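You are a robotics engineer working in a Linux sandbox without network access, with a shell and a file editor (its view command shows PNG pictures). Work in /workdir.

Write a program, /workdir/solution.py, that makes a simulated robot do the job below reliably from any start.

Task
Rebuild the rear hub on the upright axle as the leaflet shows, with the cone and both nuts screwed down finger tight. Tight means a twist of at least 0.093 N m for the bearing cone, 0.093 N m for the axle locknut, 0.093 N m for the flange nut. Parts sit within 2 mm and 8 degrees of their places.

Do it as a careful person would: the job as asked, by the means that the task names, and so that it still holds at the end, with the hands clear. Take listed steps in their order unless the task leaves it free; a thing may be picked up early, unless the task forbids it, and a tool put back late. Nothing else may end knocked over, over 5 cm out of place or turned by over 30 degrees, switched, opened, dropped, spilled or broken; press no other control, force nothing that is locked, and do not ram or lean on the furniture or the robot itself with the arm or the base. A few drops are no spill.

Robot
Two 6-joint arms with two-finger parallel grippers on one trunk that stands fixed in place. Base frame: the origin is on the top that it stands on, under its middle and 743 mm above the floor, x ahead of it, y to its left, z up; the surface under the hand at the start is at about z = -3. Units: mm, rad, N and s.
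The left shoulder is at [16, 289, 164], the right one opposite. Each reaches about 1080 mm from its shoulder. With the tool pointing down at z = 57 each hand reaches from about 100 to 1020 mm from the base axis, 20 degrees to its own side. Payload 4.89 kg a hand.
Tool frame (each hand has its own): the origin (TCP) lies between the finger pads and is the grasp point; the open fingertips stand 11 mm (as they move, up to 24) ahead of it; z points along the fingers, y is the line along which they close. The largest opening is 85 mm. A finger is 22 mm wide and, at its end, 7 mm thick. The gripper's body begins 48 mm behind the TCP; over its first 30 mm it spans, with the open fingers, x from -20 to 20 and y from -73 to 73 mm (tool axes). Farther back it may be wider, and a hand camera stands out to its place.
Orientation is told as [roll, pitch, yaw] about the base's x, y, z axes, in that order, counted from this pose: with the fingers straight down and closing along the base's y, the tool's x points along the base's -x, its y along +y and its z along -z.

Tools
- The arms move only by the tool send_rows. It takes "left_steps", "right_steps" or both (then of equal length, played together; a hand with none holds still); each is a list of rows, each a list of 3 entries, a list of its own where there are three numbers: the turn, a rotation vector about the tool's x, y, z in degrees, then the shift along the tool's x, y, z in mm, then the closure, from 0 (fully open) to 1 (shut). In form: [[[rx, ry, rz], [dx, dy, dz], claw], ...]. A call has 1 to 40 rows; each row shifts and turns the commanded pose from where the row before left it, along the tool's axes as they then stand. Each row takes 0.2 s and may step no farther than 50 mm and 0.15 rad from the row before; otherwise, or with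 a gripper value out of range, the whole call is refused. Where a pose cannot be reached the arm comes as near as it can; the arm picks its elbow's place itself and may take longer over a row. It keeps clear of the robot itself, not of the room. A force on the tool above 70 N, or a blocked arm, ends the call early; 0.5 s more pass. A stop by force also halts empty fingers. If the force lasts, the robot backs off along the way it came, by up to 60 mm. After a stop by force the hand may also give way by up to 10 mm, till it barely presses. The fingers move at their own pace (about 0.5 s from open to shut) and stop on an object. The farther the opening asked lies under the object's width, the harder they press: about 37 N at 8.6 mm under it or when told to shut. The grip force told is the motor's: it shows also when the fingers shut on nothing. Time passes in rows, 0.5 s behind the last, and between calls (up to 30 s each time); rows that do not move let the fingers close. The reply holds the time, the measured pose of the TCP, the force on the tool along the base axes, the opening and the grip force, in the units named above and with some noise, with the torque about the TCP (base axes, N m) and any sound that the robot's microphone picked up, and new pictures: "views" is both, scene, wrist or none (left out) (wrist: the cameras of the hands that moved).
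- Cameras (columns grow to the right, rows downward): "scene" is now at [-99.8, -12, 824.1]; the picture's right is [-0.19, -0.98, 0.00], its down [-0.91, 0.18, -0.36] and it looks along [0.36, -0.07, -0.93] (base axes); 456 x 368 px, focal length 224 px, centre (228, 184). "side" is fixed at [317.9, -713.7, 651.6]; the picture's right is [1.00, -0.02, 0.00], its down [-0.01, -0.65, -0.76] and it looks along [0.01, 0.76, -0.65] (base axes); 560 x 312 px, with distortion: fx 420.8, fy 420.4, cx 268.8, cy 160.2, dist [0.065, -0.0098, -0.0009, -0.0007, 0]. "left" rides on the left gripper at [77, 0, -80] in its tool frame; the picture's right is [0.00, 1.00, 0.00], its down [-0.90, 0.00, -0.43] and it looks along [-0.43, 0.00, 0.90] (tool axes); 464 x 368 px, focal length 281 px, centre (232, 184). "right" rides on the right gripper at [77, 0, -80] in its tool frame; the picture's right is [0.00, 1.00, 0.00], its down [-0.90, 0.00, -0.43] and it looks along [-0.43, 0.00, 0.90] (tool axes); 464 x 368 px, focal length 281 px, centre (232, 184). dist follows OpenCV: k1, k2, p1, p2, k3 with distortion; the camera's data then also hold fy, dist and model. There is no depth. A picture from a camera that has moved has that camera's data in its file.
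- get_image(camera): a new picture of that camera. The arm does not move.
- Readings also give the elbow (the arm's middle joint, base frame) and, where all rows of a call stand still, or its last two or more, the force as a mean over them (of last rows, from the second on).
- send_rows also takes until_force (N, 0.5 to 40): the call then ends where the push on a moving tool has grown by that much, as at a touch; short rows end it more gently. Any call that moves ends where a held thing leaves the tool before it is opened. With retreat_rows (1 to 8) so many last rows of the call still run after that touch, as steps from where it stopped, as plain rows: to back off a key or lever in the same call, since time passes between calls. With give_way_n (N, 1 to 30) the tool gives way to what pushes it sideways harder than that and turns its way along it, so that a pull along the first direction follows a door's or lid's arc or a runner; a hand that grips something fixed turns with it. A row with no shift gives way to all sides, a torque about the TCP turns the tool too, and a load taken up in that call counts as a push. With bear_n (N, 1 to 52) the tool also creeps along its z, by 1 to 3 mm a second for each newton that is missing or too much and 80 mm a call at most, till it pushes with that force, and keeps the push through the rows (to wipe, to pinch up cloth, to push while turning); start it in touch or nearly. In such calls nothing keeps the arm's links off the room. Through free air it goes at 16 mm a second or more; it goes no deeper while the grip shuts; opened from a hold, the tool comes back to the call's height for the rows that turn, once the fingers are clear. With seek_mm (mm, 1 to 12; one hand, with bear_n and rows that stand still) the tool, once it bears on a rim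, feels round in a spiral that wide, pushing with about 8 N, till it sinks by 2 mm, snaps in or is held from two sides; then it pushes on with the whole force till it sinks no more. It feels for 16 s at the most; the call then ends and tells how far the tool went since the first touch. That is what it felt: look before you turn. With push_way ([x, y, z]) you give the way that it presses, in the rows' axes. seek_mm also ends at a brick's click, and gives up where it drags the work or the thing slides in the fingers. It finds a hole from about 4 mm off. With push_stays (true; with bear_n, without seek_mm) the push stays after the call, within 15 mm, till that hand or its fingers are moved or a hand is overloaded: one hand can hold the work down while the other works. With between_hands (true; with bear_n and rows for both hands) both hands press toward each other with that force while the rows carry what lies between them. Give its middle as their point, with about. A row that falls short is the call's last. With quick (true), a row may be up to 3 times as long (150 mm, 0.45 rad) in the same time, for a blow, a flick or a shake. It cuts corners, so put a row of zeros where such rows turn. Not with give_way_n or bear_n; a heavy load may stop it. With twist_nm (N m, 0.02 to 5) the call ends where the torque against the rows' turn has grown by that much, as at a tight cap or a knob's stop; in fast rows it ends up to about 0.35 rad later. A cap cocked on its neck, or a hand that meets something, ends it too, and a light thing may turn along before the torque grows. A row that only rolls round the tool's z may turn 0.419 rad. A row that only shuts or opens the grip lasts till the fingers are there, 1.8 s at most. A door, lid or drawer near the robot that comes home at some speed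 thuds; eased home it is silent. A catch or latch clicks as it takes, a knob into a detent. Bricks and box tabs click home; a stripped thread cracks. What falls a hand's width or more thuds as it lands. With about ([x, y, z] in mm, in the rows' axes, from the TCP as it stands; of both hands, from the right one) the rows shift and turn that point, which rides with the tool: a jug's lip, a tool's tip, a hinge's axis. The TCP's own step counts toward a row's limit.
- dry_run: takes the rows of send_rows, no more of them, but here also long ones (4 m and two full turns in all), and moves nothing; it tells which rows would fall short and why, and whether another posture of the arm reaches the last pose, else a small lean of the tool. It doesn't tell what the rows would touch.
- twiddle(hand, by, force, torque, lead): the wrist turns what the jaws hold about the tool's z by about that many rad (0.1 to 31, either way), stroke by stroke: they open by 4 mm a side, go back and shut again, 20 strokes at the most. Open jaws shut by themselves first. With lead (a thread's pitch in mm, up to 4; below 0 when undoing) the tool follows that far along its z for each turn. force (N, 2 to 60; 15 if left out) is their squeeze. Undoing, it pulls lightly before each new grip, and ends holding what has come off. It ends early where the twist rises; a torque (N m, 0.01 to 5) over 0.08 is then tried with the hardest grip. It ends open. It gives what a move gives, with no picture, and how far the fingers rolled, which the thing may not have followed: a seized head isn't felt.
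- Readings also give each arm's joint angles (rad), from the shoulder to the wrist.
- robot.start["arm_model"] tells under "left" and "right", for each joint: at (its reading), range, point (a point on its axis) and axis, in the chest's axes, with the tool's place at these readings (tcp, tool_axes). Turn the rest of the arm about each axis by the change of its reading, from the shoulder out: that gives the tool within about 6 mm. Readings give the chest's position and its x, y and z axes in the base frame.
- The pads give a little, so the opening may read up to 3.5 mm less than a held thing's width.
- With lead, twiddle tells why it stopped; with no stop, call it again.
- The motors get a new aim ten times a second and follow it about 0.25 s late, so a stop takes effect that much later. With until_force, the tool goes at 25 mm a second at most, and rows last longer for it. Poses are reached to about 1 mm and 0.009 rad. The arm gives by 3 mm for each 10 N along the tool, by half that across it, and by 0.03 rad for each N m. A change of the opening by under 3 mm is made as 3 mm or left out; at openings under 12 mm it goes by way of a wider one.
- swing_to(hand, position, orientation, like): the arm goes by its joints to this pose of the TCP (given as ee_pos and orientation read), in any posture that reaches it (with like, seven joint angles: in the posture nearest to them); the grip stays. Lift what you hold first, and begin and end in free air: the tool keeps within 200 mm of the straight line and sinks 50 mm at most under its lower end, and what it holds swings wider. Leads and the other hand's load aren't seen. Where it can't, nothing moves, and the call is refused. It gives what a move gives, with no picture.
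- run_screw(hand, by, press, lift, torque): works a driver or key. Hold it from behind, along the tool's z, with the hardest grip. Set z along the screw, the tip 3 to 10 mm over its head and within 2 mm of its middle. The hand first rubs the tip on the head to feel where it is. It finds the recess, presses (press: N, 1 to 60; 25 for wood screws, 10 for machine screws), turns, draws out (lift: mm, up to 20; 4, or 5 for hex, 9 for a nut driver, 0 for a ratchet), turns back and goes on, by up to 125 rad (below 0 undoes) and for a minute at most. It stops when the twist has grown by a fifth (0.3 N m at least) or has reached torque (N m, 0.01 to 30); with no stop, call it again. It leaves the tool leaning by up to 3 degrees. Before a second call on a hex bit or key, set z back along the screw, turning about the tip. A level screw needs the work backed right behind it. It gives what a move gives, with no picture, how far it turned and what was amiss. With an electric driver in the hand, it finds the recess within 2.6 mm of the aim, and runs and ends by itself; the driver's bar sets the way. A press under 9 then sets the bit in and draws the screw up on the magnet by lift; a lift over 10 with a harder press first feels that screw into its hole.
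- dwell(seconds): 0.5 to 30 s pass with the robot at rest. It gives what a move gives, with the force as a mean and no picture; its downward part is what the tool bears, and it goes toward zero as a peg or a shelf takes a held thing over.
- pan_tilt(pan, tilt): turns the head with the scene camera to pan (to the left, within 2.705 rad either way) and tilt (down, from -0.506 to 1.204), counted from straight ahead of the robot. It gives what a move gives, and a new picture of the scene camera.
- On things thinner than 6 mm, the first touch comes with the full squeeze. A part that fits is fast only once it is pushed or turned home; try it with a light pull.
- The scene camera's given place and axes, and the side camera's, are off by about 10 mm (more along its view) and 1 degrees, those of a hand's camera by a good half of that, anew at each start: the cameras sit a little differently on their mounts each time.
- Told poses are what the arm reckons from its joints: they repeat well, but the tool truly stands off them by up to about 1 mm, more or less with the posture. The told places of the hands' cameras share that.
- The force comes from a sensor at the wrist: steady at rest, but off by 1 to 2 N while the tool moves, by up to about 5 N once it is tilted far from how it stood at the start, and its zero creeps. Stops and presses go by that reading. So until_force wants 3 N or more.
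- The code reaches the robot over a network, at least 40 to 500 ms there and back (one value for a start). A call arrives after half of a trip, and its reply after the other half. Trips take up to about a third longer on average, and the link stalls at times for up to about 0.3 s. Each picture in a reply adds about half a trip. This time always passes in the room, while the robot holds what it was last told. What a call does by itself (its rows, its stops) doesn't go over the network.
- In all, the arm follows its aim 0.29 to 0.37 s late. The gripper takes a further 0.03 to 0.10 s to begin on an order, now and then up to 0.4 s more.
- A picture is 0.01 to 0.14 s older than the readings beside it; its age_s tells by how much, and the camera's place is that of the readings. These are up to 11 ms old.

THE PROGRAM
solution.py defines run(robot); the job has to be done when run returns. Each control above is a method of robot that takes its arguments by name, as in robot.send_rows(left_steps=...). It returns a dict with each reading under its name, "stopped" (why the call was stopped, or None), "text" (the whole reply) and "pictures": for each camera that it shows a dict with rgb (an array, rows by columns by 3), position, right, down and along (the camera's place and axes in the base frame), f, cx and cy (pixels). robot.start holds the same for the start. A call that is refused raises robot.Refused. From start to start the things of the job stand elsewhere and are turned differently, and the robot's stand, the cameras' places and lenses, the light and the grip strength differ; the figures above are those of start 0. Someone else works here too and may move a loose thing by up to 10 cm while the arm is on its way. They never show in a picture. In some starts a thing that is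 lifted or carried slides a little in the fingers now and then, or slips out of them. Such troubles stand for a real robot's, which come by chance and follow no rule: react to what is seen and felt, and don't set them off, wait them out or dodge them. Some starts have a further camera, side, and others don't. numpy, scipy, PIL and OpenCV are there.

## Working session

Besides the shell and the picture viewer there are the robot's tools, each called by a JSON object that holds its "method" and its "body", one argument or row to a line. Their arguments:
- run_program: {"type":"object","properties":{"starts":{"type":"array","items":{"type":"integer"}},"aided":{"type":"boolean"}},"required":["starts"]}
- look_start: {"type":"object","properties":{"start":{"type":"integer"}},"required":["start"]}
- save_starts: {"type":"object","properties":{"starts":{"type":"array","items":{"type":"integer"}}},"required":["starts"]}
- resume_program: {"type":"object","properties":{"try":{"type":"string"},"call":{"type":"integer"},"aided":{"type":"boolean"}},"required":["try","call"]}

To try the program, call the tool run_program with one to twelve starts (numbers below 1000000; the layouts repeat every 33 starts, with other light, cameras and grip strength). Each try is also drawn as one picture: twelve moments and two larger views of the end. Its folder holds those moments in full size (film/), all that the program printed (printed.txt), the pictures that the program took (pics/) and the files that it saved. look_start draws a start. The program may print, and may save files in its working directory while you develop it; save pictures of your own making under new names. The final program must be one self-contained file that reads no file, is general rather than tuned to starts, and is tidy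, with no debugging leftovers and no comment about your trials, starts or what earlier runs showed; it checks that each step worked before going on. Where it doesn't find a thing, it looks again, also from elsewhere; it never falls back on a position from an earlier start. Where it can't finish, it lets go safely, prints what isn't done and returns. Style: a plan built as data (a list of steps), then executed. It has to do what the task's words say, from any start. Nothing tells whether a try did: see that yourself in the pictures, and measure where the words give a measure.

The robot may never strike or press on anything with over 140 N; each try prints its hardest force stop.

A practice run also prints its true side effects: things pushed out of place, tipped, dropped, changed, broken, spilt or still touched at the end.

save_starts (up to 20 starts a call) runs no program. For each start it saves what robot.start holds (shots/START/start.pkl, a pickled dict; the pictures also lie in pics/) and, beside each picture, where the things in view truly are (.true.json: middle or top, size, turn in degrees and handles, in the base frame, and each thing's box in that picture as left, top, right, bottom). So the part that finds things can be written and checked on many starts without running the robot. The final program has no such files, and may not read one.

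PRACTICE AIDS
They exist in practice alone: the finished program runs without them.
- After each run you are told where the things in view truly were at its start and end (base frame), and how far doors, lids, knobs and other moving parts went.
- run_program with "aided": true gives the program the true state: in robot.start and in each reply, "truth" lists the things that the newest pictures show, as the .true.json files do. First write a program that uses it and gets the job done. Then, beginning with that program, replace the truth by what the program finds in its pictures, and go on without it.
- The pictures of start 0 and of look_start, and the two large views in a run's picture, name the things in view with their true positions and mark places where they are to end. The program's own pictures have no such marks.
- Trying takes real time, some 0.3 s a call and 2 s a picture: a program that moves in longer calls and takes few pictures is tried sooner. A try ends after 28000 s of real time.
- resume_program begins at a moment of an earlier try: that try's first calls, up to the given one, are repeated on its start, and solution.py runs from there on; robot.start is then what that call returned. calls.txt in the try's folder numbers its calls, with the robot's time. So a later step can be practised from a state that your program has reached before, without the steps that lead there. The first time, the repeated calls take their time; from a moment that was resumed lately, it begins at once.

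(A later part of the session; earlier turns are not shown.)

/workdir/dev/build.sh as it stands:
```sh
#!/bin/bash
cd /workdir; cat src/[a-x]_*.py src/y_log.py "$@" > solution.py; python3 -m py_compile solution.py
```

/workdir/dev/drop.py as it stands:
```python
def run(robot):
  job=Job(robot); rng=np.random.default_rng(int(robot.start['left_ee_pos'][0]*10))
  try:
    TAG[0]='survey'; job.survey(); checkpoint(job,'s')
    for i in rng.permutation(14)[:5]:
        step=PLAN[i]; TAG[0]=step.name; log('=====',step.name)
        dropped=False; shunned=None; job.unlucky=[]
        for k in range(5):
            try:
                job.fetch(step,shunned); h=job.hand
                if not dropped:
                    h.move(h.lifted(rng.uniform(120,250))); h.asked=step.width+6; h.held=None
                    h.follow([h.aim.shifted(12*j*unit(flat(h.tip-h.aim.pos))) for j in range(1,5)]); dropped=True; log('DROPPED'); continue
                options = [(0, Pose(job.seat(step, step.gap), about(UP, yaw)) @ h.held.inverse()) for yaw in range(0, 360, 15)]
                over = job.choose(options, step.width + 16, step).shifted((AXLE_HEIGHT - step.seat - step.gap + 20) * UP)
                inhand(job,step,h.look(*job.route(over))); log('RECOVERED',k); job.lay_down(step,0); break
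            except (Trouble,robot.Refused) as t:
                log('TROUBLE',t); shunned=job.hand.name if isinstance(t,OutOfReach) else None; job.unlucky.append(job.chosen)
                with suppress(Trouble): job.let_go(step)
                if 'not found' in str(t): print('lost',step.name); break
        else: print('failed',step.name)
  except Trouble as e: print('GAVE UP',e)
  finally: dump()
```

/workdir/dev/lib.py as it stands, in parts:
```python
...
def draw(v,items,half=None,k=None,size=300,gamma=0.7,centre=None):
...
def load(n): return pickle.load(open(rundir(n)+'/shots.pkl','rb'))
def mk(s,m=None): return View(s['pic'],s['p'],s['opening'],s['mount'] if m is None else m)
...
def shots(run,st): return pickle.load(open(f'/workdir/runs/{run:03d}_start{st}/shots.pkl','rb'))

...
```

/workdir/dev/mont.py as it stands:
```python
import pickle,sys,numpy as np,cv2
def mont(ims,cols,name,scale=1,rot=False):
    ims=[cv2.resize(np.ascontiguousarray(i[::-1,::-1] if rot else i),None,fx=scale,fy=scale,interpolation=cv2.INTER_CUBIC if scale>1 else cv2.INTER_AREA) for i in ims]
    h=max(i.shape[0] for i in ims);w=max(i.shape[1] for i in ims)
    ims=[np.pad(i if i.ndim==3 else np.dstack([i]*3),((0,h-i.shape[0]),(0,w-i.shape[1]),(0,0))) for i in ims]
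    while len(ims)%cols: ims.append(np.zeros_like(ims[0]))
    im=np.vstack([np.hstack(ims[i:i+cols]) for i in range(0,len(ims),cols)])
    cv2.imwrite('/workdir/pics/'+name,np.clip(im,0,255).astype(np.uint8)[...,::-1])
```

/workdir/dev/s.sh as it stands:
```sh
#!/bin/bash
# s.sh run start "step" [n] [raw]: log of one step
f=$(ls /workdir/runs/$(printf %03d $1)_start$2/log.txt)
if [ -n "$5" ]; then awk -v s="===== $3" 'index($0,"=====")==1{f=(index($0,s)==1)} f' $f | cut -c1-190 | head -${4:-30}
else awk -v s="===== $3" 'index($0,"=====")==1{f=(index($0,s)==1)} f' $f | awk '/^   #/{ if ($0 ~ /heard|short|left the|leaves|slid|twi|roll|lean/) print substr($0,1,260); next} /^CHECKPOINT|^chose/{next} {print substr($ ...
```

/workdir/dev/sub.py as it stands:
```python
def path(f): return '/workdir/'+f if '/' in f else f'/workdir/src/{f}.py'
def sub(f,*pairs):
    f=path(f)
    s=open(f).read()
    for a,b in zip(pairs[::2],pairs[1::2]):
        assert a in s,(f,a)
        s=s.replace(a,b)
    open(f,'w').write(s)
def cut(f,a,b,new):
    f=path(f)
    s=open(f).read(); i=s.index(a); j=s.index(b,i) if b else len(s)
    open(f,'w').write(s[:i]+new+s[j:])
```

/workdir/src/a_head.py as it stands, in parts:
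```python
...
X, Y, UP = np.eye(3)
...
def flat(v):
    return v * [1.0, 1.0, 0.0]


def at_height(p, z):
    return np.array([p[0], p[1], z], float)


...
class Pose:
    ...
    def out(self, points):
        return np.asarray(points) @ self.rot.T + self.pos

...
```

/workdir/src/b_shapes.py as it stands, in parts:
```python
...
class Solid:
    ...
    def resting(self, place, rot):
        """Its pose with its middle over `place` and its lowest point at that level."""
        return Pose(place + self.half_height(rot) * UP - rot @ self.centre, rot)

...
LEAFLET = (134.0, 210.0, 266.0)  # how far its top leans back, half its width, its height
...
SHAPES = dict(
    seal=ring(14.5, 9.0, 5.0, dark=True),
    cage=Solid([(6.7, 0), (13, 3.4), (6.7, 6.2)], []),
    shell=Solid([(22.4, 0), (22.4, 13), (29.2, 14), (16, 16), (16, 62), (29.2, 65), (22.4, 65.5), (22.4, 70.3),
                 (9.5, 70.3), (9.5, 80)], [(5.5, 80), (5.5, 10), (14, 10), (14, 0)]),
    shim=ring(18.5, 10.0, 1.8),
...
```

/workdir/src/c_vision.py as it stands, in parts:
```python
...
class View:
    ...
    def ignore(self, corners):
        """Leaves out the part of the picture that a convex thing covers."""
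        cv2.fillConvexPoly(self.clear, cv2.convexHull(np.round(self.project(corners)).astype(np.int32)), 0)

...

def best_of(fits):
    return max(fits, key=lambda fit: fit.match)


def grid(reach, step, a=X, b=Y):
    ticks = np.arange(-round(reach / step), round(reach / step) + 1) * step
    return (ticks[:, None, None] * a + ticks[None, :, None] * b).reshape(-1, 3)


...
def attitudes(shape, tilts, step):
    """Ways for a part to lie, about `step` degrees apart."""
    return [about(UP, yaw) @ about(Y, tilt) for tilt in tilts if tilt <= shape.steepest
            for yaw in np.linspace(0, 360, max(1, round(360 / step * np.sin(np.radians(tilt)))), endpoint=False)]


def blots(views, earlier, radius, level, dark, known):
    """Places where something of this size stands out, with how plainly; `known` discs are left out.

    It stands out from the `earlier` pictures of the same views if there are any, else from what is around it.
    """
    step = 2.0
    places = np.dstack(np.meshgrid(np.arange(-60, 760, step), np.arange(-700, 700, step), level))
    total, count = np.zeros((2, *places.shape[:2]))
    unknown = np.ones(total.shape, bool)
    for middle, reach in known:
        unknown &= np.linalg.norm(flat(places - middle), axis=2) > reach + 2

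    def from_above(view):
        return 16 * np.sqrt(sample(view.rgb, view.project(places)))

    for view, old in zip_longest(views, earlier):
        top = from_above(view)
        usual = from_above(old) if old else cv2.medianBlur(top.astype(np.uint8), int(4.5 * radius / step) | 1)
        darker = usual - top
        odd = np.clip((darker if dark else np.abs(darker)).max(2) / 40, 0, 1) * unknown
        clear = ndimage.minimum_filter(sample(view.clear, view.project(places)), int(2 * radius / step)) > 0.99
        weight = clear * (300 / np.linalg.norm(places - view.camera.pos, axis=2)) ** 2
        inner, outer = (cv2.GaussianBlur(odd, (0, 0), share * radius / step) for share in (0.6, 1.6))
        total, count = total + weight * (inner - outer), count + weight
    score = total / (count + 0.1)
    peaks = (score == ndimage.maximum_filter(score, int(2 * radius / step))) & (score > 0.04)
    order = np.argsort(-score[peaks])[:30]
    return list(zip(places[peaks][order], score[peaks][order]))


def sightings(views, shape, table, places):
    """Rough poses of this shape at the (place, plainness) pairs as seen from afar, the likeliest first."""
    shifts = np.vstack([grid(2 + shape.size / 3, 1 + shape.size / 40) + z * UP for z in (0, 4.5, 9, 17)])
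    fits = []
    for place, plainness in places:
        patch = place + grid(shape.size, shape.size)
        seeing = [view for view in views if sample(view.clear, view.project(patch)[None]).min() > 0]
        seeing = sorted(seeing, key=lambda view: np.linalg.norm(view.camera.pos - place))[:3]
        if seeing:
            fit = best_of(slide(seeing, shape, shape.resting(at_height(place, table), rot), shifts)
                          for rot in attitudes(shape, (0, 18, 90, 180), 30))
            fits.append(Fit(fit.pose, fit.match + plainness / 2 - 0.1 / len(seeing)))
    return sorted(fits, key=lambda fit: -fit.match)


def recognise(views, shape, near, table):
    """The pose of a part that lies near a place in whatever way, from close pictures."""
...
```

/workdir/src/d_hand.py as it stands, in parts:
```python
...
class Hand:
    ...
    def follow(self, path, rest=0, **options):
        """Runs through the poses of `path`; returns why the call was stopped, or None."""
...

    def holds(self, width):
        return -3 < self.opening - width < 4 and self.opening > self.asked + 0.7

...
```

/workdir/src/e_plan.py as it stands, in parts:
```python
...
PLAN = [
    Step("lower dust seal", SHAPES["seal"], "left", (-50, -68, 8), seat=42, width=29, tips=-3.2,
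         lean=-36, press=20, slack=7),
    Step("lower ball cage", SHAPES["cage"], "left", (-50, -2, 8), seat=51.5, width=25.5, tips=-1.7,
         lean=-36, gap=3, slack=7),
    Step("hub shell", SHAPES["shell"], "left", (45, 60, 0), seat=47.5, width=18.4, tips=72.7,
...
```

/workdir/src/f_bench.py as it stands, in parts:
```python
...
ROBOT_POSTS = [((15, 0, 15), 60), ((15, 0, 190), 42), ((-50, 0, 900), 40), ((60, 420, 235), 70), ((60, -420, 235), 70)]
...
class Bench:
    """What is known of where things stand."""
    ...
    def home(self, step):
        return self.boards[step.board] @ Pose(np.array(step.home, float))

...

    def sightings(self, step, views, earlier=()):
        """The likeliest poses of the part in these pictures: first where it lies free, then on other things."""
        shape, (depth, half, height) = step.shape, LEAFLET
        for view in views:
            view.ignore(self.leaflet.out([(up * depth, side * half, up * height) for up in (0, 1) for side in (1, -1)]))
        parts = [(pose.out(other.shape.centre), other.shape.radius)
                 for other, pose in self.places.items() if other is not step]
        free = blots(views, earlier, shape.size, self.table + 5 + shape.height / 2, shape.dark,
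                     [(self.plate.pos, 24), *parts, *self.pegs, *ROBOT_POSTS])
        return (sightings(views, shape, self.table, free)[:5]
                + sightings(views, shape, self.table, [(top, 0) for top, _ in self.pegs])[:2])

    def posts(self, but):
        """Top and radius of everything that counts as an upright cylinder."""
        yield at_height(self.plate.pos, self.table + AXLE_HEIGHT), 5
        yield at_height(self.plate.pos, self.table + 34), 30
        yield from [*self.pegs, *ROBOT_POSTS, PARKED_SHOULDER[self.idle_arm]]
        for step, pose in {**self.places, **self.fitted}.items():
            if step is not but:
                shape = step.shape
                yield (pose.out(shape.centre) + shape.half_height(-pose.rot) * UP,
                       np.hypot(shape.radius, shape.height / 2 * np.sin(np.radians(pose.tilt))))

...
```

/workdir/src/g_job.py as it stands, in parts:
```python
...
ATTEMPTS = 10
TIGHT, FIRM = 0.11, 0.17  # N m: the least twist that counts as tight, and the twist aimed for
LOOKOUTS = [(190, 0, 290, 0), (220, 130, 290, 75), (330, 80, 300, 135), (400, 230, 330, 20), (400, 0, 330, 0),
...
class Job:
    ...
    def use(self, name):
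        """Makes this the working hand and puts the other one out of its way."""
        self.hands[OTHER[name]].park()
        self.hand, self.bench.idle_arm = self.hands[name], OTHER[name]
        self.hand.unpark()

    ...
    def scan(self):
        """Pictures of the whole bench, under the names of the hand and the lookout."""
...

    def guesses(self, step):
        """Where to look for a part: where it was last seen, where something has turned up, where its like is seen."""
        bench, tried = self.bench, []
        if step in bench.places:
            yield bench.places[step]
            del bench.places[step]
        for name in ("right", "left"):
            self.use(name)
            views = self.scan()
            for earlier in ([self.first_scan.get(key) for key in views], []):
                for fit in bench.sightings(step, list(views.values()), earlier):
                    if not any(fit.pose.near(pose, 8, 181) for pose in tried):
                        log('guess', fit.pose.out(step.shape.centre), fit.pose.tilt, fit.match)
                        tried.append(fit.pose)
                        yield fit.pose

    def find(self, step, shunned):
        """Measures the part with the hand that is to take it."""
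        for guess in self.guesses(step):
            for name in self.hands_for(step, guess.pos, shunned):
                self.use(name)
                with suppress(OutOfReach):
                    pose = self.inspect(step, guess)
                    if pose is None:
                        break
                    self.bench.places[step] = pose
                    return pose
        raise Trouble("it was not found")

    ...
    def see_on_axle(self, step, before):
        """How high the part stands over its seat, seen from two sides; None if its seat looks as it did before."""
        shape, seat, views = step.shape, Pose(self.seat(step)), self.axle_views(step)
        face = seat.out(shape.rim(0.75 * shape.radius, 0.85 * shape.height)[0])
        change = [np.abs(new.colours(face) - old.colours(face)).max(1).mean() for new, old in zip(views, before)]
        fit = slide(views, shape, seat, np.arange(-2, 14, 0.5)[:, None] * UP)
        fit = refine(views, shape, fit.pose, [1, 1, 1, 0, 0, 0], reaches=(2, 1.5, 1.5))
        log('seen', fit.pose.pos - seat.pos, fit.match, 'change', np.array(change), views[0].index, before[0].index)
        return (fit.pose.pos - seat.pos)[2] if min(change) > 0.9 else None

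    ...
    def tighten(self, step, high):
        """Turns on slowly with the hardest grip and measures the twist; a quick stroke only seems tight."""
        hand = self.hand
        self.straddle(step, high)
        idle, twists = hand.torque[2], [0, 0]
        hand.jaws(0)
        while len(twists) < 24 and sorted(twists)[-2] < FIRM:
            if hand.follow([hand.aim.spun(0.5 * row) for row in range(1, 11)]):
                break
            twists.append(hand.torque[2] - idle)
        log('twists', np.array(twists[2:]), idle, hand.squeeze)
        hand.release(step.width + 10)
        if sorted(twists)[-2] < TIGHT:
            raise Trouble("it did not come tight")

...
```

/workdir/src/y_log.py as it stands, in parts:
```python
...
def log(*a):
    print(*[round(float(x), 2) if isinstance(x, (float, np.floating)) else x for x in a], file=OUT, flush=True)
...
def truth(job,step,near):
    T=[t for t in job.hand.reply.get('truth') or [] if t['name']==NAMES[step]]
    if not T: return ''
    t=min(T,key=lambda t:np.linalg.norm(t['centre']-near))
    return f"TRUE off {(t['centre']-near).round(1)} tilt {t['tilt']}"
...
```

```bash
cd /workdir/dev; cat >> lib.py <<'E'

def bench_of(run,st,cp=0):
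    b=Bench(); d=pickle.load(open(f'/workdir/runs/{run:03d}_start{st}/cp_{cp}.pkl','rb'))
    P={k:Pose(*v) for k,v in d['poses'].items()}
    b.plate,b.leaflet=P.pop('plate'),P.pop('leaflet'); b.boards=P; b.table=d['table']; b.idle_arm='left'
    b.pegs=[(b.home(step).pos + 2 * UP, step.shape.radius - 3) for step in PLAN if step.home[2]]
    b.places={PLAN[i]:Pose(*v) for i,v in d['places'].items()}; b.fitted={PLAN[i]:Pose(*v) for i,v in d['fitted'].items()}
    return b
def starts(run): return sorted(int(f.split('start')[1]) for f in glob.glob(f'/workdir/runs/{run:03d}_start*'))
E
cat > e1.py <<'E'
from sub import *
sub('c_vision','''def sightings(views, shape, table, places):
    """Rough poses of this shape at the (place, plainness) pairs as seen from afar, the likeliest first."""
    shifts = np.vstack([grid(2 + shape.size / 3, 1 + shape.size / 40) + z * UP for z in (0, 4.5, 9, 17)])
''','''def sightings(views, shape, places, levels):
    """Rough poses of this shape over the (place, plainness) pairs as seen from afar, the likeliest first."""
    shifts = np.vstack([grid(2 + shape.size / 2, 1 + shape.size / 30) + z * UP for z in levels])
''','shape.resting(at_height(place, table), rot), shifts)\n                          for rot in attitudes(shape, (0, 18','shape.resting(place, rot), shifts)\n                          for rot in attitudes(shape, (0, 18')
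cut('f_bench','    def sightings(self','    def posts(','''    def sightings(self, step, views, earlier=()):
        """The likeliest poses of the part in these pictures, lying free or on top of something."""
        shape, (depth, half, height) = step.shape, LEAFLET
        for view in views:
            view.ignore(self.leaflet.out([(up * depth, side * half, up * height) for up in (0, 1) for side in (1, -1)]))
            for other, pose in self.fitted.items():
                view.ignore(pose.out(other.shape.rims[0]))
        parts = [(pose.out(other.shape.height * UP), other.shape.radius)
                 for other, pose in self.places.items() if other is not step]
        bare = [peg for peg in self.pegs if all(np.linalg.norm(flat(peg[0] - top)) > 5 for top, _ in parts)]
        free = blots(views, earlier, shape.size, self.table + 5 + shape.height / 2, shape.dark,
                     [(self.plate.pos, 24), *parts, *bare, *ROBOT_POSTS])
        free = [(at_height(place, self.table), plainness) for place, plainness in free]
        return (sightings(views, shape, free, (0, 4.5, 9, 17))[:5]
                + sightings(views, shape, [(top, 0) for top, _ in parts + bare], (-2, 1))[:2])

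''')
E
python3 e1.py
cat > t1.py <<'E'
from lib import *
for st in starts(30):
    S=[s for s in shots(30,st) if s['tag']=='survey'][16:]
    b=bench_of(30,st); views=[mk(s) for s in S]
    b.places={s:b.home(s) for s in PLAN if not s.loose}
    T={t['name']:np.array(t['centre']) for s in S for t in s['truth']}
    for step in PLAN:
        if step.loose:
            F=b.sightings(step,views); b.places[step]=best_of(F).pose
            print(st,len(S),step.name[:5],' '.join(f"{f.match:.2f}"+(f"*({np.linalg.norm(f.pose.out(step.shape.centre)-T[step.name]):.0f})" if np.linalg.norm(flat(f.pose.out(step.shape.centre)-T[step.name]))<15 else '') for f in F),flush=True)
E
time python3 t1.py
```

```text
103 8 hub s 0.54*(4) 0.28 0.25 0.24 0.20 0.13 0.12
103 8 freeh 0.89*(2) 0.53 0.47 0.47 0.43 0.24 0.23
103 8 beari 0.72*(1) 0.49 0.45 0.41 0.36 0.51 0.51
104 8 hub s 0.62*(1) 0.23 0.23 0.22 0.21 0.12 0.11
104 8 freeh 0.85*(3) 0.45 0.38 0.37 0.37 0.23 0.21
104 8 beari 0.85*(2) 0.60 0.52 0.48 0.47 0.48 0.43
105 8 hub s 0.57*(2) 0.29 0.21 0.19 0.19 0.09 0.09
105 8 freeh 0.79*(1) 0.42 0.39 0.37 0.37 0.19 0.19
105 8 beari 0.77*(2) 0.37 0.36 0.35 0.33 0.42 0.40
106 8 hub s 0.59*(3) 0.27 0.26 0.23 0.22 0.12 0.11
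106 8 freeh 0.76*(1) 0.44 0.41 0.41 0.39 0.22 0.20
106 8 beari 0.53 0.50 0.47 0.40 0.39 0.62*(3) 0.45
108 8 hub s 0.57*(1) 0.26 0.26 0.23 0.23 0.12 0.10
108 8 freeh 0.82*(1) 0.47 0.42 0.41 0.37 0.22 0.21
108 8 beari 0.75*(2) 0.47 0.46 0.42 0.38 0.48 0.44
109 8 hub s 0.62*(1) 0.24 0.21 0.20 0.20 0.11 0.09
109 8 freeh 0.82*(0) 0.41 0.41 0.40 0.38 0.21 0.21
109 8 beari 0.80*(1) 0.39 0.39 0.36 0.34 0.43 0.41
111 8 hub s 0.48*(2) 0.23 0.20 0.20 0.18 0.14 0.10
111 8 freeh 0.72*(1) 0.52 0.43 0.40 0.36 0.21 0.20
111 8 beari 0.65*(3) 0.49 0.41 0.41 0.40 0.52 0.51
116 8 hub s 0.57*(1) 0.23 0.22 0.21 0.20 0.13 0.10
116 8 freeh 0.62*(1) 0.44 0.38 0.35 0.35 0.21 0.21
116 8 beari 0.74*(4) 0.50 0.45 0.44 0.44 0.50 0.46
117 8 hub s 0.64*(1) 0.31 0.26 0.26 0.24 0.19 0.14
117 8 freeh 0.82*(1) 0.53 0.44 0.44 0.40 0.22 0.21
117 8 beari 0.70*(1) 0.60 0.43 0.40 0.38 0.51 0.47
118 8 hub s 0.59*(5) 0.29 0.28 0.25 0.23 0.12 0.11
118 8 freeh 0.75*(1) 0.55 0.46 0.45 0.45 0.25 0.22
118 8 beari 0.83*(1) 0.47 0.47 0.47 0.42 0.50 0.48
119 8 hub s 0.58*(1) 0.27 0.25 0.23 0.20 0.23 0.15
119 8 freeh 0.69*(1) 0.47 0.44 0.43 0.40 0.36 0.27
119 8 beari 0.65 0.63*(9) 0.61 0.54 0.47 0.50 0.47
120 8 hub s 0.57*(1) 0.23 0.22 0.21 0.21 0.14 0.10
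120 8 freeh 0.83*(0) 0.39 0.37 0.35 0.34 0.24 0.20
120 8 beari 0.75*(1) 0.49 0.47 0.45 0.42 0.46 0.43
real	7m58.968s
user	12m46.510s
sys	0m8.591s
```

```bash
cd /workdir/dev; cat > e1.py <<'E'
from sub import *
cut('f_bench','        free = blots(views, earlier','    def posts(','''        known = [(self.plate.pos, 24), *parts, *bare, *ROBOT_POSTS]
        free = [(at_height(place, self.table), plainness + bonus)
                for old, bonus in [((), 0)] + [(earlier, 0.3)] * any(earlier)
                for place, plainness in blots(views, old, shape, self.table + 5 + shape.size, known)]
        return ranked(sightings(views, shape, free, (0, 4.5, 9, 17))[:8]
                      + sightings(views, shape, [(top, 0) for top, _ in parts + bare], (-2, 1))[:2])

''')
sub('f_bench','self.table + 5 + shape.size, known','self.table + 5 + shape.height / 2, known')
sub('c_vision','def blots(views, earlier, radius, level, dark, known):','def blots(views, earlier, shape, level, known):',
'''    step = 2.0
''','''    step, radius = 2.0, shape.size
''','darker if dark else','darker if shape.dark else',
'something of this size stands out','something like this shape stands out',
'order = np.argsort(-score[peaks])[:30]','order = np.argsort(-score[peaks])[:10 if earlier else 30]',
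'    return sorted(fits, key=lambda fit: -fit.match)\n','    return ranked(fits)\n',
'''def best_of(fits):
    return max(fits, key=lambda fit: fit.match)
''','''def ranked(fits):
    return sorted(fits, key=lambda fit: -fit.match)


def best_of(fits):
    return ranked(fits)[0]
''')
cut('g_job','    def guesses(self','    def find(self','''    def guesses(self, step):
        """Where to look for a part: where it was last seen, then wherever either hand sees its like."""
        bench, tried = self.bench, []
        if step in bench.places:
            yield bench.places[step]
            del bench.places[step]
        for name in ("right", "left"):
            self.use(name)
            views = self.scan()
            for fit in bench.sightings(step, list(views.values()), [self.first_scan.get(key) for key in views]):
                middle = fit.pose.out(step.shape.centre)
                if all(np.linalg.norm(middle - other) > 5 for other in tried):
                    log('guess', middle, fit.pose.tilt, fit.match, truth(self, step, middle))
                    tried.append(middle)
                    yield fit.pose

''')
sub('g_job','TIGHT, FIRM = 0.11, 0.17','TIGHT, FIRM = 0.1, 0.17',
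'''        idle, twists = hand.torque[2], [0, 0]
''','''        idle, twists = hand.idle_twist(), [0, 0]
''','if min(change) > 0.9 else','if min(change) > 0.55 and np.mean(change) > 0.9 else')
sub('d_hand','''    def holds(self''','''    def idle_twist(self):
        readings = []
        for _ in range(4):
            self.follow([], rest=1)
            readings.append(self.torque[2])
        return np.mean(readings)

    def holds(self''')
sub('dev/drop.py','for i in rng.permutation(14)[:5]:','for i in [2,*rng.permutation([0,1,3,4,4,6,6,8,9,11,12,13])[:2]]:')
E
python3 e1.py; cd ..; dev/build.sh dev/drop.py
```

```text
(no output)
```

{"method": "run_program", "body": {
  "starts": [122,123,124,128,129,130,131,132],
  "aided": true
}}

```text
start 122: the program ran to its end; ended at 560 s after 185 calls; force stops 0; side effects: none; picture: runs/031_start122/film.png
truly, at the start (base frame, mm): hub shell middle [391.0, 215.0, 41.0], turned -102.0 degrees; freehub body middle [145.0, 127.0, 10.0], turned 108.0 degrees; wide shim middle [301.0, 244.0, 10.0], turned -102.0 degrees; ball cage middle [285.0, 174.0, 12.0], turned -102.0 degrees; dust seal middle [271.0, 110.0, 12.0], turned -102.0 degrees; ball cage middle [319.0, -191.0, 12.0], turned -102.0 degrees; dust seal middle [290.0, -324.0, 12.0], turned -102.0 degrees; axle spacer middle [260.0, -179.0, 13.0], turned -102.0 degrees; thin washer middle [246.0, -245.0, 10.0], turned -102.0 degrees; thin washer middle [231.0, -312.0, 10.0], turned -102.0 degrees; serrated washer middle [187.0, -232.0, 10.0], turned -102.0 degrees; bearing cone middle [140.0, -221.0, 1.0], turned -26.0 degrees; axle locknut middle [201.0, -166.0, 12.0], turned -102.0 degrees; flange nut middle [173.0, -299.0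, 15.0], turned -102.0 degrees; hub leaflet middle [518.0, -112.0, 125.0], turned -98.0 degrees; nut board middle [246.0, -245.0, 2.0], turned -102.0 degrees
truly, at the end (base frame, mm): hub shell middle [140.0, -121.0, 32.0], turned -97.0 degrees; freehub body middle [145.0, 127.0, 10.0], turned 108.0 degrees; wide shim middle [301.0, 244.0, 10.0], turned -102.0 degrees; ball cage middle [140.0, 30.0, -5.0], turned 3.0 degrees; dust seal middle [271.0, 110.0, 12.0], turned -102.0 degrees; ball cage middle [319.0, -192.0, 12.0], turned -102.0 degrees; dust seal middle [290.0, -325.0, 12.0], turned -102.0 degrees; axle spacer middle [260.0, -179.0, 13.0], turned -102.0 degrees; thin washer middle [246.0, -245.0, 10.0], turned -102.0 degrees; thin washer middle [231.0, -312.0, 10.0], turned -102.0 degrees; serrated washer middle [171.0, -31.0, -7.0], turned 179.0 degrees; bearing cone middle [140.0, -221.0, 1.0], turned -26.0 degrees; axle locknut middle [201.0, -166.0, 12.0], turned -102.0 degrees; flange nut middle [173.0, -299.0, 15.0], turned -102.0 degrees; axle stand middle [285.0, -39.0, 93.0], turned -102.0 degrees; nut board middle [246.0, -246.0, 2.0], turned -102.0 degrees

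start 123: the program ran to its end; ended at 2003 s after 552 calls; force stops 0; side effects: none; picture: runs/031_start123/film.png
truly, at the start (base frame, mm): hub shell middle [341.0, 253.0, 44.0], turned 148.0 degrees; freehub body middle [453.0, 219.0, 13.0], turned 51.0 degrees; wide shim middle [262.0, 261.0, 13.0], turned -86.0 degrees; ball cage middle [267.0, 189.0, 15.0], turned -86.0 degrees; dust seal middle [272.0, 123.0, 14.0], turned -86.0 degrees; ball cage middle [400.0, -148.0, 15.0], turned -83.0 degrees; dust seal middle [416.0, -283.0, 14.0], turned -83.0 degrees; axle spacer middle [340.0, -155.0, 16.0], turned -83.0 degrees; thin washer middle [348.0, -223.0, 13.0], turned -83.0 degrees; thin washer middle [357.0, -290.0, 13.0], turned -83.0 degrees; serrated washer middle [289.0, -230.0, 13.0], turned -83.0 degrees; bearing cone middle [221.0, -170.0, 4.0], turned 88.0 degrees; axle locknut middle [281.0, -162.0, 15.0], turned -83.0 degrees; flange nut middle [297.0, -297.0, 17.0], turned -83.0 degrees; club jersey middle [476.0, -496.0, 30.0], its own corners (two of the hem, then the upper outer ends) [[395.0, -497.0, -4.0], [470.0, -473.0, -4.0], [499.0, -593.0, -4.0], [410.0, -427.0, -2.0]], the middle of its top edge [571.0, -542.0, -4.0], 17% lying open; hub leaflet middle [584.0, -40.0, 127.0], turned -88.0 degrees
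truly, at the end (base frame, mm): hub shell middle [452.0, 90.0, 23.0], turned 159.0 degrees; freehub body middle [453.0, 219.0, 13.0], turned 51.0 degrees; wide shim middle [259.0, 262.0, 13.0], turned -86.0 degrees; ball cage middle [263.0, 190.0, 15.0], turned -90.0 degrees; dust seal middle [298.0, 89.0, 4.0], turned -85.0 degrees; ball cage middle [400.0, -148.0, 15.0], turned -83.0 degrees; dust seal middle [416.0, -283.0, 14.0], turned -83.0 degrees; axle spacer middle [340.0, -155.0, 16.0], turned -83.0 degrees; thin washer middle [348.0, -223.0, 13.0], turned -83.0 degrees; thin washer middle [357.0, -290.0, 13.0], turned -83.0 degrees; serrated washer middle [289.0, -230.0, 13.0], turned -83.0 degrees; bearing cone middle [140.0, -90.0, 4.0], turned -87.0 degrees; axle locknut middle [281.0, -162.0, 15.0], turned -83.0 degrees; flange nut middle [297.0, -297.0, 17.0], turned -83.0 degrees; nut board middle [348.0, -223.0, 5.0], turned -83.0 degrees; axle stand middle [327.0, -15.0, 95.0], turned -86.0 degrees
lost hub shell
failed lower dust seal

start 124: the program ran to its end; ended at 514 s after 172 calls; force stops 0; side effects: none; picture: runs/031_start124/film.png
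truly, at the start (base frame, mm): hub shell middle [306.0, 251.0, 41.0], turned 61.0 degrees; freehub body middle [420.0, 290.0, 10.0], turned -143.0 degrees; wide shim middle [235.0, 251.0, 10.0], turned -87.0 degrees; ball cage middle [239.0, 179.0, 12.0], turned -87.0 degrees; dust seal middle [242.0, 113.0, 11.0], turned -87.0 degrees; ball cage middle [321.0, -169.0, 12.0], turned -87.0 degrees; dust seal middle [329.0, -304.0, 11.0], turned -87.0 degrees; axle spacer middle [261.0, -172.0, 13.0], turned -87.0 degrees; thin washer middle [265.0, -240.0, 10.0], turned -87.0 degrees; thin washer middle [269.0, -308.0, 10.0], turned -87.0 degrees; serrated washer middle [205.0, -243.0, 10.0], turned -87.0 degrees; bearing cone middle [387.0, 25.0, 1.0], turned 99.0 degrees; axle locknut middle [201.0, -175.0, 12.0], turned -87.0 degrees; flange nut middle [209.0, -311.0, 14.0], turned -87.0 degrees; hub leaflet middle [554.0, 23.0, 124.0], turned -89.0 degrees; club jersey middle [431.0, -510.0, 27.0], its own corners (two of the hem, then the upper outer ends) [[351.0, -509.0, -7.0], [426.0, -488.0, -7.0], [453.0, -608.0, -7.0], [367.0, -440.0, -5.0]], the middle of its top edge [526.0, -558.0, -7.0], 17% lying open
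truly, at the end (base frame, mm): hub shell middle [140.0, -90.0, 32.0], turned 78.0 degrees; freehub body middle [420.0, 290.0, 10.0], turned -143.0 degrees; wide shim middle [235.0, 251.0, 10.0], turned -87.0 degrees; ball cage middle [140.0, 60.0, -5.0], turned -135.0 degrees; dust seal middle [242.0, 113.0, 11.0], turned -87.0 degrees; ball cage middle [321.0, -169.0, 12.0], turned -87.0 degrees; dust seal middle [329.0, -304.0, 11.0], turned -87.0 degrees; axle spacer middle [261.0, -172.0, 13.0], turned -87.0 degrees; thin washer middle [265.0, -240.0, 10.0], turned -87.0 degrees; thin washer middle [269.0, -308.0, 10.0], turned -87.0 degrees; serrated washer middle [205.0, -243.0, 10.0], turned -87.0 degrees; bearing cone middle [387.0, 25.0, 1.0], turned 99.0 degrees; axle locknut middle [409.0, -29.0, -5.0], turned -39.0 degrees; flange nut middle [209.0, -311.0, 14.0], turned -87.0 degrees; axle stand middle [294.0, -26.0, 92.0], turned -87.0 degrees; hub leaflet middle [554.0, 23.0, 124.0], turned -89.0 degrees

start 128: the program ran to its end; ended at 1713 s after 772 calls; force stops 0; side effects: none; picture: runs/031_start128/film.png
truly, at the start (base frame, mm): hub shell middle [350.0, 236.0, 46.0], turned 172.0 degrees; freehub body middle [164.0, 69.0, 15.0], turned -164.0 degrees; wide shim middle [284.0, 251.0, 15.0], turned -100.0 degrees; ball cage middle [271.0, 180.0, 17.0], turned -100.0 degrees; dust seal middle [259.0, 115.0, 17.0], turned -100.0 degrees; ball cage middle [293.0, -180.0, 17.0], turned -99.0 degrees; dust seal middle [272.0, -315.0, 17.0], turned -99.0 degrees; axle spacer middle [234.0, -171.0, 18.0], turned -99.0 degrees; thin washer middle [223.0, -238.0, 15.0], turned -99.0 degrees; thin washer middle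 [212.0, -305.0, 15.0], turned -99.0 degrees; serrated washer middle [164.0, -228.0, 15.0], turned -99.0 degrees; bearing cone middle [370.0, 47.0, 6.0], turned -66.0 degrees; axle locknut middle [175.0, -161.0, 17.0], turned -99.0 degrees; flange nut middle [153.0, -295.0, 20.0], turned -99.0 degrees; hub leaflet middle [541.0, -52.0, 130.0], turned -91.0 degrees; club jersey middle [308.0, -536.0, 32.0], its own corners (two of the hem, then the upper outer ends) [[229.0, -518.0, -1.0], [307.0, -513.0, -2.0], [307.0, -636.0, -2.0], [261.0, -454.0, 0.0]], the middle of its top edge [390.0, -603.0, -1.0], 17% lying open
truly, at the end (base frame, mm): hub shell middle [170.0, -30.0, 37.0], turned -138.0 degrees; freehub body middle [164.0, 69.0, 15.0], turned -164.0 degrees; wide shim middle [284.0, 251.0, 15.0], turned -101.0 degrees; ball cage middle [381.0, -59.0, 0.0], turned -12.0 degrees; dust seal middle [259.0, 115.0, 17.0], turned -101.0 degrees; ball cage middle [293.0, -180.0, 17.0], turned -99.0 degrees; dust seal middle [272.0, -315.0, 17.0], turned -99.0 degrees; axle spacer middle [234.0, -171.0, 18.0], turned -99.0 degrees; thin washer middle [223.0, -238.0, 15.0], turned -99.0 degrees; serrated washer middle [164.0, -228.0, 15.0], turned -99.0 degrees; bearing cone middle [381.0, -120.0, 6.0], turned -36.0 degrees; axle locknut middle [175.0, -161.0, 17.0], turned -99.0 degrees; axle stand middle [279.0, -34.0, 98.0], turned -100.0 degrees; hub leaflet middle [541.0, -52.0, 130.0], turned -91.0 degrees; nut board middle [223.0, -238.0, 7.0], turned -99.0 degrees; shell board middle [320.0, 173.0, 7.0], turned -101.0 degrees

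start 129: the program ran to its end; ended at 1963 s after 621 calls; force stops 0; side effects: none; picture: runs/031_start129/film.png
truly, at the start (base frame, mm): hub shell middle [323.0, 331.0, 48.0], turned -94.0 degrees; freehub body middle [101.0, 225.0, 17.0], turned -179.0 degrees; wide shim middle [229.0, 348.0, 17.0], turned -94.0 degrees; ball cage middle [223.0, 276.0, 19.0], turned -94.0 degrees; dust seal middle [218.0, 211.0, 18.0], turned -94.0 degrees; ball cage middle [270.0, -77.0, 19.0], turned -99.0 degrees; dust seal middle [248.0, -211.0, 18.0], turned -99.0 degrees; axle spacer middle [211.0, -67.0, 20.0], turned -99.0 degrees; thin washer middle [200.0, -134.0, 16.0], turned -99.0 degrees; thin washer middle [189.0, -201.0, 16.0], turned -99.0 degrees; serrated washer middle [141.0, -124.0, 17.0], turned -99.0 degrees; bearing cone middle [368.0, -230.0, 7.0], turned -175.0 degrees; axle locknut middle [152.0, -57.0, 19.0], turned -99.0 degrees; flange nut middle [130.0, -191.0, 21.0], turned -99.0 degrees; hub leaflet middle [489.0, 40.0, 131.0], turned -98.0 degrees; shell board middle [273.0, 275.0, 9.0], turned -94.0 degrees
truly, at the end (base frame, mm): hub shell middle [374.0, 142.0, 28.0], turned -49.0 degrees; freehub body middle [101.0, 225.0, 17.0], turned -179.0 degrees; wide shim middle [228.0, 348.0, 17.0], turned -94.0 degrees; ball cage middle [141.0, 31.0, 2.0], turned 65.0 degrees; dust seal middle [218.0, 211.0, 18.0], turned -94.0 degrees; ball cage middle [270.0, -77.0, 19.0], turned -99.0 degrees; dust seal middle [248.0, -211.0, 18.0], turned -99.0 degrees; axle spacer middle [211.0, -67.0, 20.0], turned -99.0 degrees; thin washer middle [200.0, -134.0, 16.0], turned -99.0 degrees; thin washer middle [189.0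, -201.0, 16.0], turned -99.0 degrees; serrated washer middle [141.0, 91.0, 0.0], turned -105.0 degrees; bearing cone middle [368.0, -230.0, 7.0], turned -175.0 degrees; axle locknut middle [152.0, -57.0, 19.0], turned -99.0 degrees; flange nut middle [130.0, -191.0, 21.0], turned -99.0 degrees; axle stand middle [253.0, 66.0, 99.0], turned -94.0 degrees; nut board middle [200.0, -134.0, 9.0], turned -99.0 degrees
lost hub shell

start 130: the program ran to its end; ended at 426 s after 144 calls; force stops 0; side effects: none; picture: runs/031_start130/film.png
truly, at the start (base frame, mm): hub shell middle [368.0, 214.0, 46.0], turned -101.0 degrees; freehub body middle [148.0, 70.0, 15.0], turned 78.0 degrees; wide shim middle [277.0, 243.0, 15.0], turned -101.0 degrees; ball cage middle [263.0, 172.0, 18.0], turned -101.0 degrees; dust seal middle [250.0, 107.0, 17.0], turned -101.0 degrees; ball cage middle [292.0, -203.0, 18.0], turned -110.0 degrees; dust seal middle [246.0, -331.0, 17.0], turned -110.0 degrees; axle spacer middle [236.0, -183.0, 18.0], turned -110.0 degrees; thin washer middle [213.0, -247.0, 15.0], turned -110.0 degrees; thin washer middle [190.0, -311.0, 15.0], turned -110.0 degrees; serrated washer middle [156.0, -226.0, 16.0], turned -110.0 degrees; bearing cone middle [379.0, 12.0, 6.0], turned -107.0 degrees; axle locknut middle [179.0, -162.0, 17.0], turned -110.0 degrees; flange nut middle [133.0, -290.0, 20.0], turned -110.0 degrees; hub leaflet middle [537.0, -111.0, 130.0], turned -100.0 degrees; club jersey middle [281.0, -543.0, 33.0], its own corners (two of the hem, then the upper outer ends) [[203.0, -523.0, -1.0], [281.0, -520.0, -1.0], [278.0, -643.0, -2.0], [236.0, -460.0, 0.0]], the middle of its top edge [361.0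, -613.0, -1.0], 17% lying open
truly, at the end (base frame, mm): hub shell middle [139.0, -91.0, 37.0], turned -73.0 degrees; freehub body middle [148.0, 70.0, 15.0], turned 78.0 degrees; wide shim middle [277.0, 243.0, 15.0], turned -101.0 degrees; ball cage middle [263.0, 172.0, 18.0], turned -101.0 degrees; dust seal middle [380.0, -59.0, 0.0], turned 20.0 degrees; ball cage middle [292.0, -203.0, 18.0], turned -110.0 degrees; dust seal middle [246.0, -331.0, 17.0], turned -110.0 degrees; axle spacer middle [236.0, -183.0, 18.0], turned -110.0 degrees; thin washer middle [213.0, -247.0, 15.0], turned -110.0 degrees; serrated washer middle [380.0, -122.0, -1.0], turned -105.0 degrees; bearing cone middle [379.0, 12.0, 6.0], turned -107.0 degrees; axle locknut middle [179.0, -162.0, 17.0], turned -110.0 degrees; flange nut middle [133.0, -290.0, 20.0], turned -110.0 degrees; axle stand middle [266.0, -41.0, 98.0], turned -101.0 degrees; hub leaflet middle [537.0, -111.0, 130.0], turned -100.0 degrees; shell board middle [312.0, 164.0, 7.0], turned -101.0 degrees

start 131: the program ran to its end; ended at 1557 s after 557 calls; force stops 0; side effects: none; picture: runs/031_start131/film.png
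truly, at the start (base frame, mm): hub shell middle [385.0, 211.0, 43.0], turned -103.0 degrees; freehub body middle [194.0, 153.0, 12.0], turned 159.0 degrees; wide shim middle [295.0, 243.0, 12.0], turned -103.0 degrees; ball cage middle [278.0, 173.0, 15.0], turned -103.0 degrees; dust seal middle [263.0, 109.0, 14.0], turned -103.0 degrees; ball cage middle [277.0, -186.0, 15.0], turned -100.0 degrees; dust seal middle [254.0, -320.0, 14.0], turned -100.0 degrees; axle spacer middle [218.0, -176.0, 15.0], turned -100.0 degrees; thin washer middle [206.0, -243.0, 12.0], turned -100.0 degrees; thin washer middle [195.0, -310.0, 12.0], turned -100.0 degrees; serrated washer middle [147.0, -233.0, 13.0], turned -100.0 degrees; bearing cone middle [344.0, -221.0, 3.0], turned -5.0 degrees; axle locknut middle [159.0, -166.0, 14.0], turned -100.0 degrees; flange nut middle [136.0, -300.0, 17.0], turned -100.0 degrees; hub leaflet middle [534.0, -79.0, 127.0], turned -107.0 degrees; club jersey middle [270.0, -543.0, 30.0], its own corners (two of the hem, then the upper outer ends) [[192.0, -520.0, -4.0], [270.0, -520.0, -4.0], [263.0, -642.0, -5.0], [228.0, -458.0, -3.0]], the middle of its top edge [347.0, -615.0, -4.0], 17% lying open
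truly, at the end (base frame, mm): hub shell middle [140.0, -89.0, 34.0], turned -80.0 degrees; freehub body middle [194.0, 153.0, 12.0], turned 159.0 degrees; wide shim middle [295.0, 243.0, 12.0], turned -103.0 degrees; ball cage middle [278.0, 173.0, 15.0], turned -103.0 degrees; dust seal middle [263.0, 109.0, 14.0], turned -103.0 degrees; ball cage middle [277.0, -186.0, 15.0], turned -100.0 degrees; dust seal middle [253.0, -320.0, 14.0], turned -100.0 degrees; axle spacer middle [218.0, -176.0, 15.0], turned -100.0 degrees; thin washer middle [206.0, -243.0, 12.0], turned -100.0 degrees; thin washer middle [194.0, -310.0, 12.0], turned -100.0 degrees; serrated washer middle [147.0, -233.0, 13.0], turned -100.0 degrees; bearing cone middle [298.0, -136.0, 3.0], turned -148.0 degrees; axle locknut middle [158.0, -166.0, 14.0], turned -100.0 degrees; flange nut middle [118.0, -128.0, 3.0], turned -69.0 degrees; shell board middle [327.0, 163.0, 4.0], turned -103.0 degrees; axle stand middle [273.0, -40.0, 95.0], turned -103.0 degrees
lost flange nut
failed bearing cone

start 132: the program ran to its end; ended at 410 s after 140 calls; force stops 0; side effects: none; picture: runs/031_start132/film.png
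truly, at the start (base frame, mm): hub shell middle [311.0, 278.0, 49.0], turned -88.0 degrees; freehub body middle [160.0, 234.0, 22.0], turned -156.0 degrees; wide shim middle [216.0, 284.0, 18.0], turned -88.0 degrees; ball cage middle [219.0, 212.0, 20.0], turned -88.0 degrees; dust seal middle [222.0, 146.0, 19.0], turned -88.0 degrees; ball cage middle [326.0, -140.0, 20.0], turned -93.0 degrees; dust seal middle [319.0, -276.0, 19.0], turned -93.0 degrees; axle spacer middle [266.0, -137.0, 21.0], turned -93.0 degrees; thin washer middle [262.0, -205.0, 18.0], turned -93.0 degrees; thin washer middle [259.0, -273.0, 18.0], turned -93.0 degrees; serrated washer middle [203.0, -202.0, 18.0], turned -93.0 degrees; bearing cone middle [153.0, -285.0, 9.0], turned 117.0 degrees; axle locknut middle [206.0, -134.0, 20.0], turned -93.0 degrees; flange nut middle [199.0, -269.0, 22.0], turned -93.0 degrees; hub leaflet middle [549.0, 45.0, 133.0], turned -94.0 degrees; club jersey middle [407.0, -478.0, 35.0], its own corners (two of the hem, then the upper outer ends) [[327.0, -477.0, 2.0], [402.0, -456.0, 1.0], [428.0, -576.0, 1.0], [344.0, -408.0, 3.0]], the middle of its top edge [502.0, -527.0, 1.0], 17% lying open
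truly, at the end (base frame, mm): hub shell middle [140.0, -121.0, 40.0], turned -96.0 degrees; freehub body middle [160.0, 234.0, 22.0], turned -156.0 degrees; wide shim middle [216.0, 284.0, 18.0], turned -88.0 degrees; ball cage middle [219.0, 212.0, 20.0], turned -88.0 degrees; dust seal middle [222.0, 146.0, 19.0], turned -88.0 degrees; ball cage middle [326.0, -140.0, 20.0], turned -93.0 degrees; dust seal middle [319.0, -276.0, 19.0], turned -93.0 degrees; axle spacer middle [140.0, 120.0, 4.0], turned -105.0 degrees; thin washer middle [262.0, -205.0, 18.0], turned -93.0 degrees; thin washer middle [259.0, -273.0, 18.0], turned -93.0 degrees; serrated washer middle [140.0, 59.0, 1.0], turned -112.0 degrees; bearing cone middle [153.0, -285.0, 9.0], turned 117.0 degrees; axle locknut middle [206.0, -134.0, 20.0], turned -93.0 degrees; flange nut middle [199.0, -270.0, 22.0], turned -93.0 degrees; shell board middle [269.0, 216.0, 10.0], turned -88.0 degrees; axle stand middle [273.0, 6.0, 101.0], turned -88.0 degrees
```

```bash
cd /workdir; f(){ dev/s.sh 31 $1 "$2" 200 | sed -n '/DROPPED/,$p' | head -$3; echo; }; f 123 "hub shell" 12; dev/s.sh 31 123 "lower dust" 16; f 129 "hub shell" 10; f 131 flange 16; f 131 bearing 22; grep -E "=====|RECOV|TROUBLE" runs/031_start128/log.txt
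```

```text
DROPPED
recognised [347.46 244.49  37.48] 108.91 0.27 [] TRUE off [ 104.5 -154.5  -14.5] tilt 90
guess [450.92  90.15  24.21] 90.0 0.49 TRUE off [ 1.1 -0.2 -1.2] tilt 90
recognised [453.24  90.26  23.38] 90.11 0.24 [] TRUE off [-1.2 -0.3 -0.4] tilt 90
guess [361.23 242.93  24.21] 90.0 0.43 TRUE off [  90.8 -152.9   -1.2] tilt 90
recognised [351.6  241.71  30.18] 107.06 0.22 [] TRUE off [ 100.4 -151.7   -7.2] tilt 90
guess [257.38  99.69  44.47] 18.0 0.28 TRUE off [194.6  -9.7 -21.5] tilt 90
recognised [268.5  111.52  36.63] 122.18 0.2 [0.7412378797847698] TRUE off [183.5 -21.5 -13.6] tilt 90
guess [421.38 246.31  33.21] 90.0 0.25 TRUE off [  30.6 -156.3  -10.2] tilt 90
recognised [419.   239.69  42.22] 103.1 0.17 [] TRUE off [  33.  -149.7  -19.2] tilt 90
guess [ 259.23 -142.31   39.97] 18.0 0.24 TRUE off [192.8 232.3 -17. ] tilt 90
recognised [ 270.24 -153.13   41.5 ] 145.68 0.15 [] TRUE off [181.8 243.1 -18.5] tilt 90

===== lower dust seal
peg [-1.7  -0.26  0.62] 0.64
still there [-0.43 -1.13  0.  ] 0.73
grasped 28.9 21.7
inhand 187 TRUE off [-0.8 -0.  -0.1] tilt 1 0
   # 458 r 1740.5 [287.4  71.6 240.4] F [1.5 0.6 0.5] Tz 0.09 o 35.3 0.0 heard: thud
DROPPED
peg [ 0.13 -1.08 -0.84] 0.33
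recognised [272.48 122.25   7.27] 16.98 0.38 [] TRUE off [ 25.5 -33.2  -2.3] tilt 34
guess [299.48  89.03   6.37] 18.0 1.06 TRUE off [-1.5 -0.  -1.4] tilt 34
recognised [298.91  89.33   5.91] 33.01 0.72 [] TRUE off [-0.9 -0.3 -0.9] tilt 34
still there [0.23 0.13 0.  ] 0.76
grasped 23.6 7.5
TROUBLE the fingers missed it
recognised [298.59  89.45   4.81] 27.23 0.71 [] TRUE off [-0.6 -0.4 -0.8] tilt 28
still there [-0.1   0.03  0.  ] 0.75
DROPPED
recognised [317.19 340.09  32.09] 73.25 0.14 [] TRUE off [  56.8 -198.1   -4.1] tilt 90
guess [337.07 316.77  44.65] 90.0 0.45 TRUE off [  36.9 -174.8  -16.7] tilt 90
recognised [332.1  319.03  36.34] 73.3 0.12 [] TRUE off [  41.9 -177.    -8.3] tilt 90
guess [379.38 147.23  27.65] 90.0 0.27 TRUE off [-5.4 -5.2  0.3] tilt 90
recognised [373.61 142.16  27.35] 89.29 0.35 [] TRUE off [ 0.4 -0.2  0.7] tilt 90
guess [178.15 -46.61  43.42] 18.0 0.25 TRUE off [195.8 188.6 -15.4] tilt 90
recognised [176.02 -57.8   38.03] 90.49 0.18 [] TRUE off [198.  199.8 -10. ] tilt 90
guess [212.31 192.92  52.42] 18.0 0.24 TRUE off [161.7 -50.9 -24.4] tilt 90
recognised [205.2  205.35  38.9 ] 89.8 0.17 [0.6827743235464165] TRUE off [168.8 -63.3 -10.9] tilt 90

DROPPED
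peg [0.47 0.45 0.11] 0.56
still there [-0.24  0.03  0.  ] 0.6
grasped 15.2 14.7
inhand 42 TRUE off [-0.2  0.1 -0.5] tilt 0 0
   # 105 l 340.3 [265.2 -53.8 245.2] F [-0.4  0.1 -0.3] Tz 0.01 o 8.2 0.0 stopped in row 24 (left hand): the held thing left the tool; the commanded pose is now the measured one
TROUBLE the left hand did not get to its place: stopped in row 24 (left hand): the held thing left the tool; the commanded pose is now the measured on
peg [ 0.94 -0.14  0.73] 0.31
recognised [ 133.02 -300.08    7.85] 144.63 0.37 [] TRUE off [-15.  172.1  -4.8] tilt 106
guess [262.04 107.69  19.52] 0.0 0.58 TRUE off [-144.  -235.7  -16.5] tilt 106
recognised [262.06 108.73  14.11] 35.26 0.36 [0.669711012266343] TRUE off [-144.1 -236.7  -11.1] tilt 106
guess [136.   -56.     4.02] 90.0 0.56 TRUE off [-18. -72.  -1.] tilt 106
recognised [143.01 -61.21   3.89] 76.15 0.23 [0.5053877732281334] TRUE off [-25.  -66.8  -0.9] tilt 106
guess [ 132.   -307.33   -0.48] 0.0 0.55 TRUE off [-14.  179.3   3.5] tilt 106
recognised [ 134.78 -299.79    3.5 ] 153.14 0.36 [] TRUE off [-16.8 171.8  -0.5] tilt 106
guess [380.67  50.     4.02] 90.0 0.52 TRUE off [-262.7 -178.    -1. ] tilt 106

DROPPED
recognised [ 344.62 -218.43   23.06] 29.34 0.11 [] 
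guess [ 296.   -143.98    4.12] 18.0 0.84 
recognised [ 296.16 -144.97    3.82] 179.73 0.54 [] 
still there [-0.01 -0.38  0.  ] 0.46
touched 2.23 [2.9 2.1 1.9]
grasped 10.1 0.1
TROUBLE the fingers missed it
recognised [ 296.54 -138.8     4.06] 164.28 0.4 [] TRUE off [ 1.5  2.8 -1.1] tilt 180
guess [ 297.33 -136.65    2.52] 180.0 0.83 TRUE off [0.7 0.7 0.5] tilt 180
recognised [ 297.67 -136.44    3.9 ] 179.02 0.55 [] TRUE off [ 0.3  0.4 -0.9] tilt 180
still there [-0.02  0.01  0.  ] 0.56
touched 4.84 [0.8 0.9 1.3]
TROUBLE the fingers came down on something
recognised [ 297.6  -136.37    3.72] 179.54 0.53 [] TRUE off [ 0.4  0.4 -0.7] tilt 180
still there [-0.12 -0.26  0.  ] 0.45
touched 3.98 [3.2 2.6 2. ]
TROUBLE the fingers came down on something
recognised [ 297.58 -136.37    3.72] 179.12 0.54 [] TRUE off [ 0.4  0.4 -0.7] tilt 180
still there [0.23 0.36 0.  ] 0.52
touched 8.53 [-2.   2.6 -0.1]
TROUBLE the fingers came down on something

===== hub shell
RECOVERED 1
===== bearing cone
RECOVERED 1
TROUBLE the left hand cannot get there
TROUBLE the right hand cannot get there
RECOVERED 3
TROUBLE the left hand cannot get there
RECOVERED 4
===== lower ball cage
RECOVERED 1
```

```bash
cd /workdir/dev; cat > t1.py <<'E'
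from lib import *
rows=[]
for st,p in ((123,[452,90,23.]),(129,[374,142,28.])):
    S=[s for s in shots(31,st) if s['tag']=='hub shell' and np.linalg.norm(s['p'][:2]-p[:2])<12][:3]
    V=[mk(s) for s in S]; sh=SHAPES['shell']
    f=recognise(V,sh,np.array(p),bench_of(31,st,'s').table); print(f.match,[s['p'] for s in S])
    rows.append(np.hstack([draw(v,[(sh,f.pose)],size=480,half=100) for v in V]))
cv2.imwrite('/tmp/a.png',np.vstack(rows)[...,::-1])
E
python3 t1.py
```

```text
0.24725947450263228 [array([451.2,  90.6, 102.8]), array([451.3,  90.5, 102.6]), array([451.4,  90.5, 102.6])]
0.3512814675367633 [array([380.1, 147. , 106.9]), array([380.2, 146.5, 106.7]), array([380.3, 146.8, 106.2])]
```

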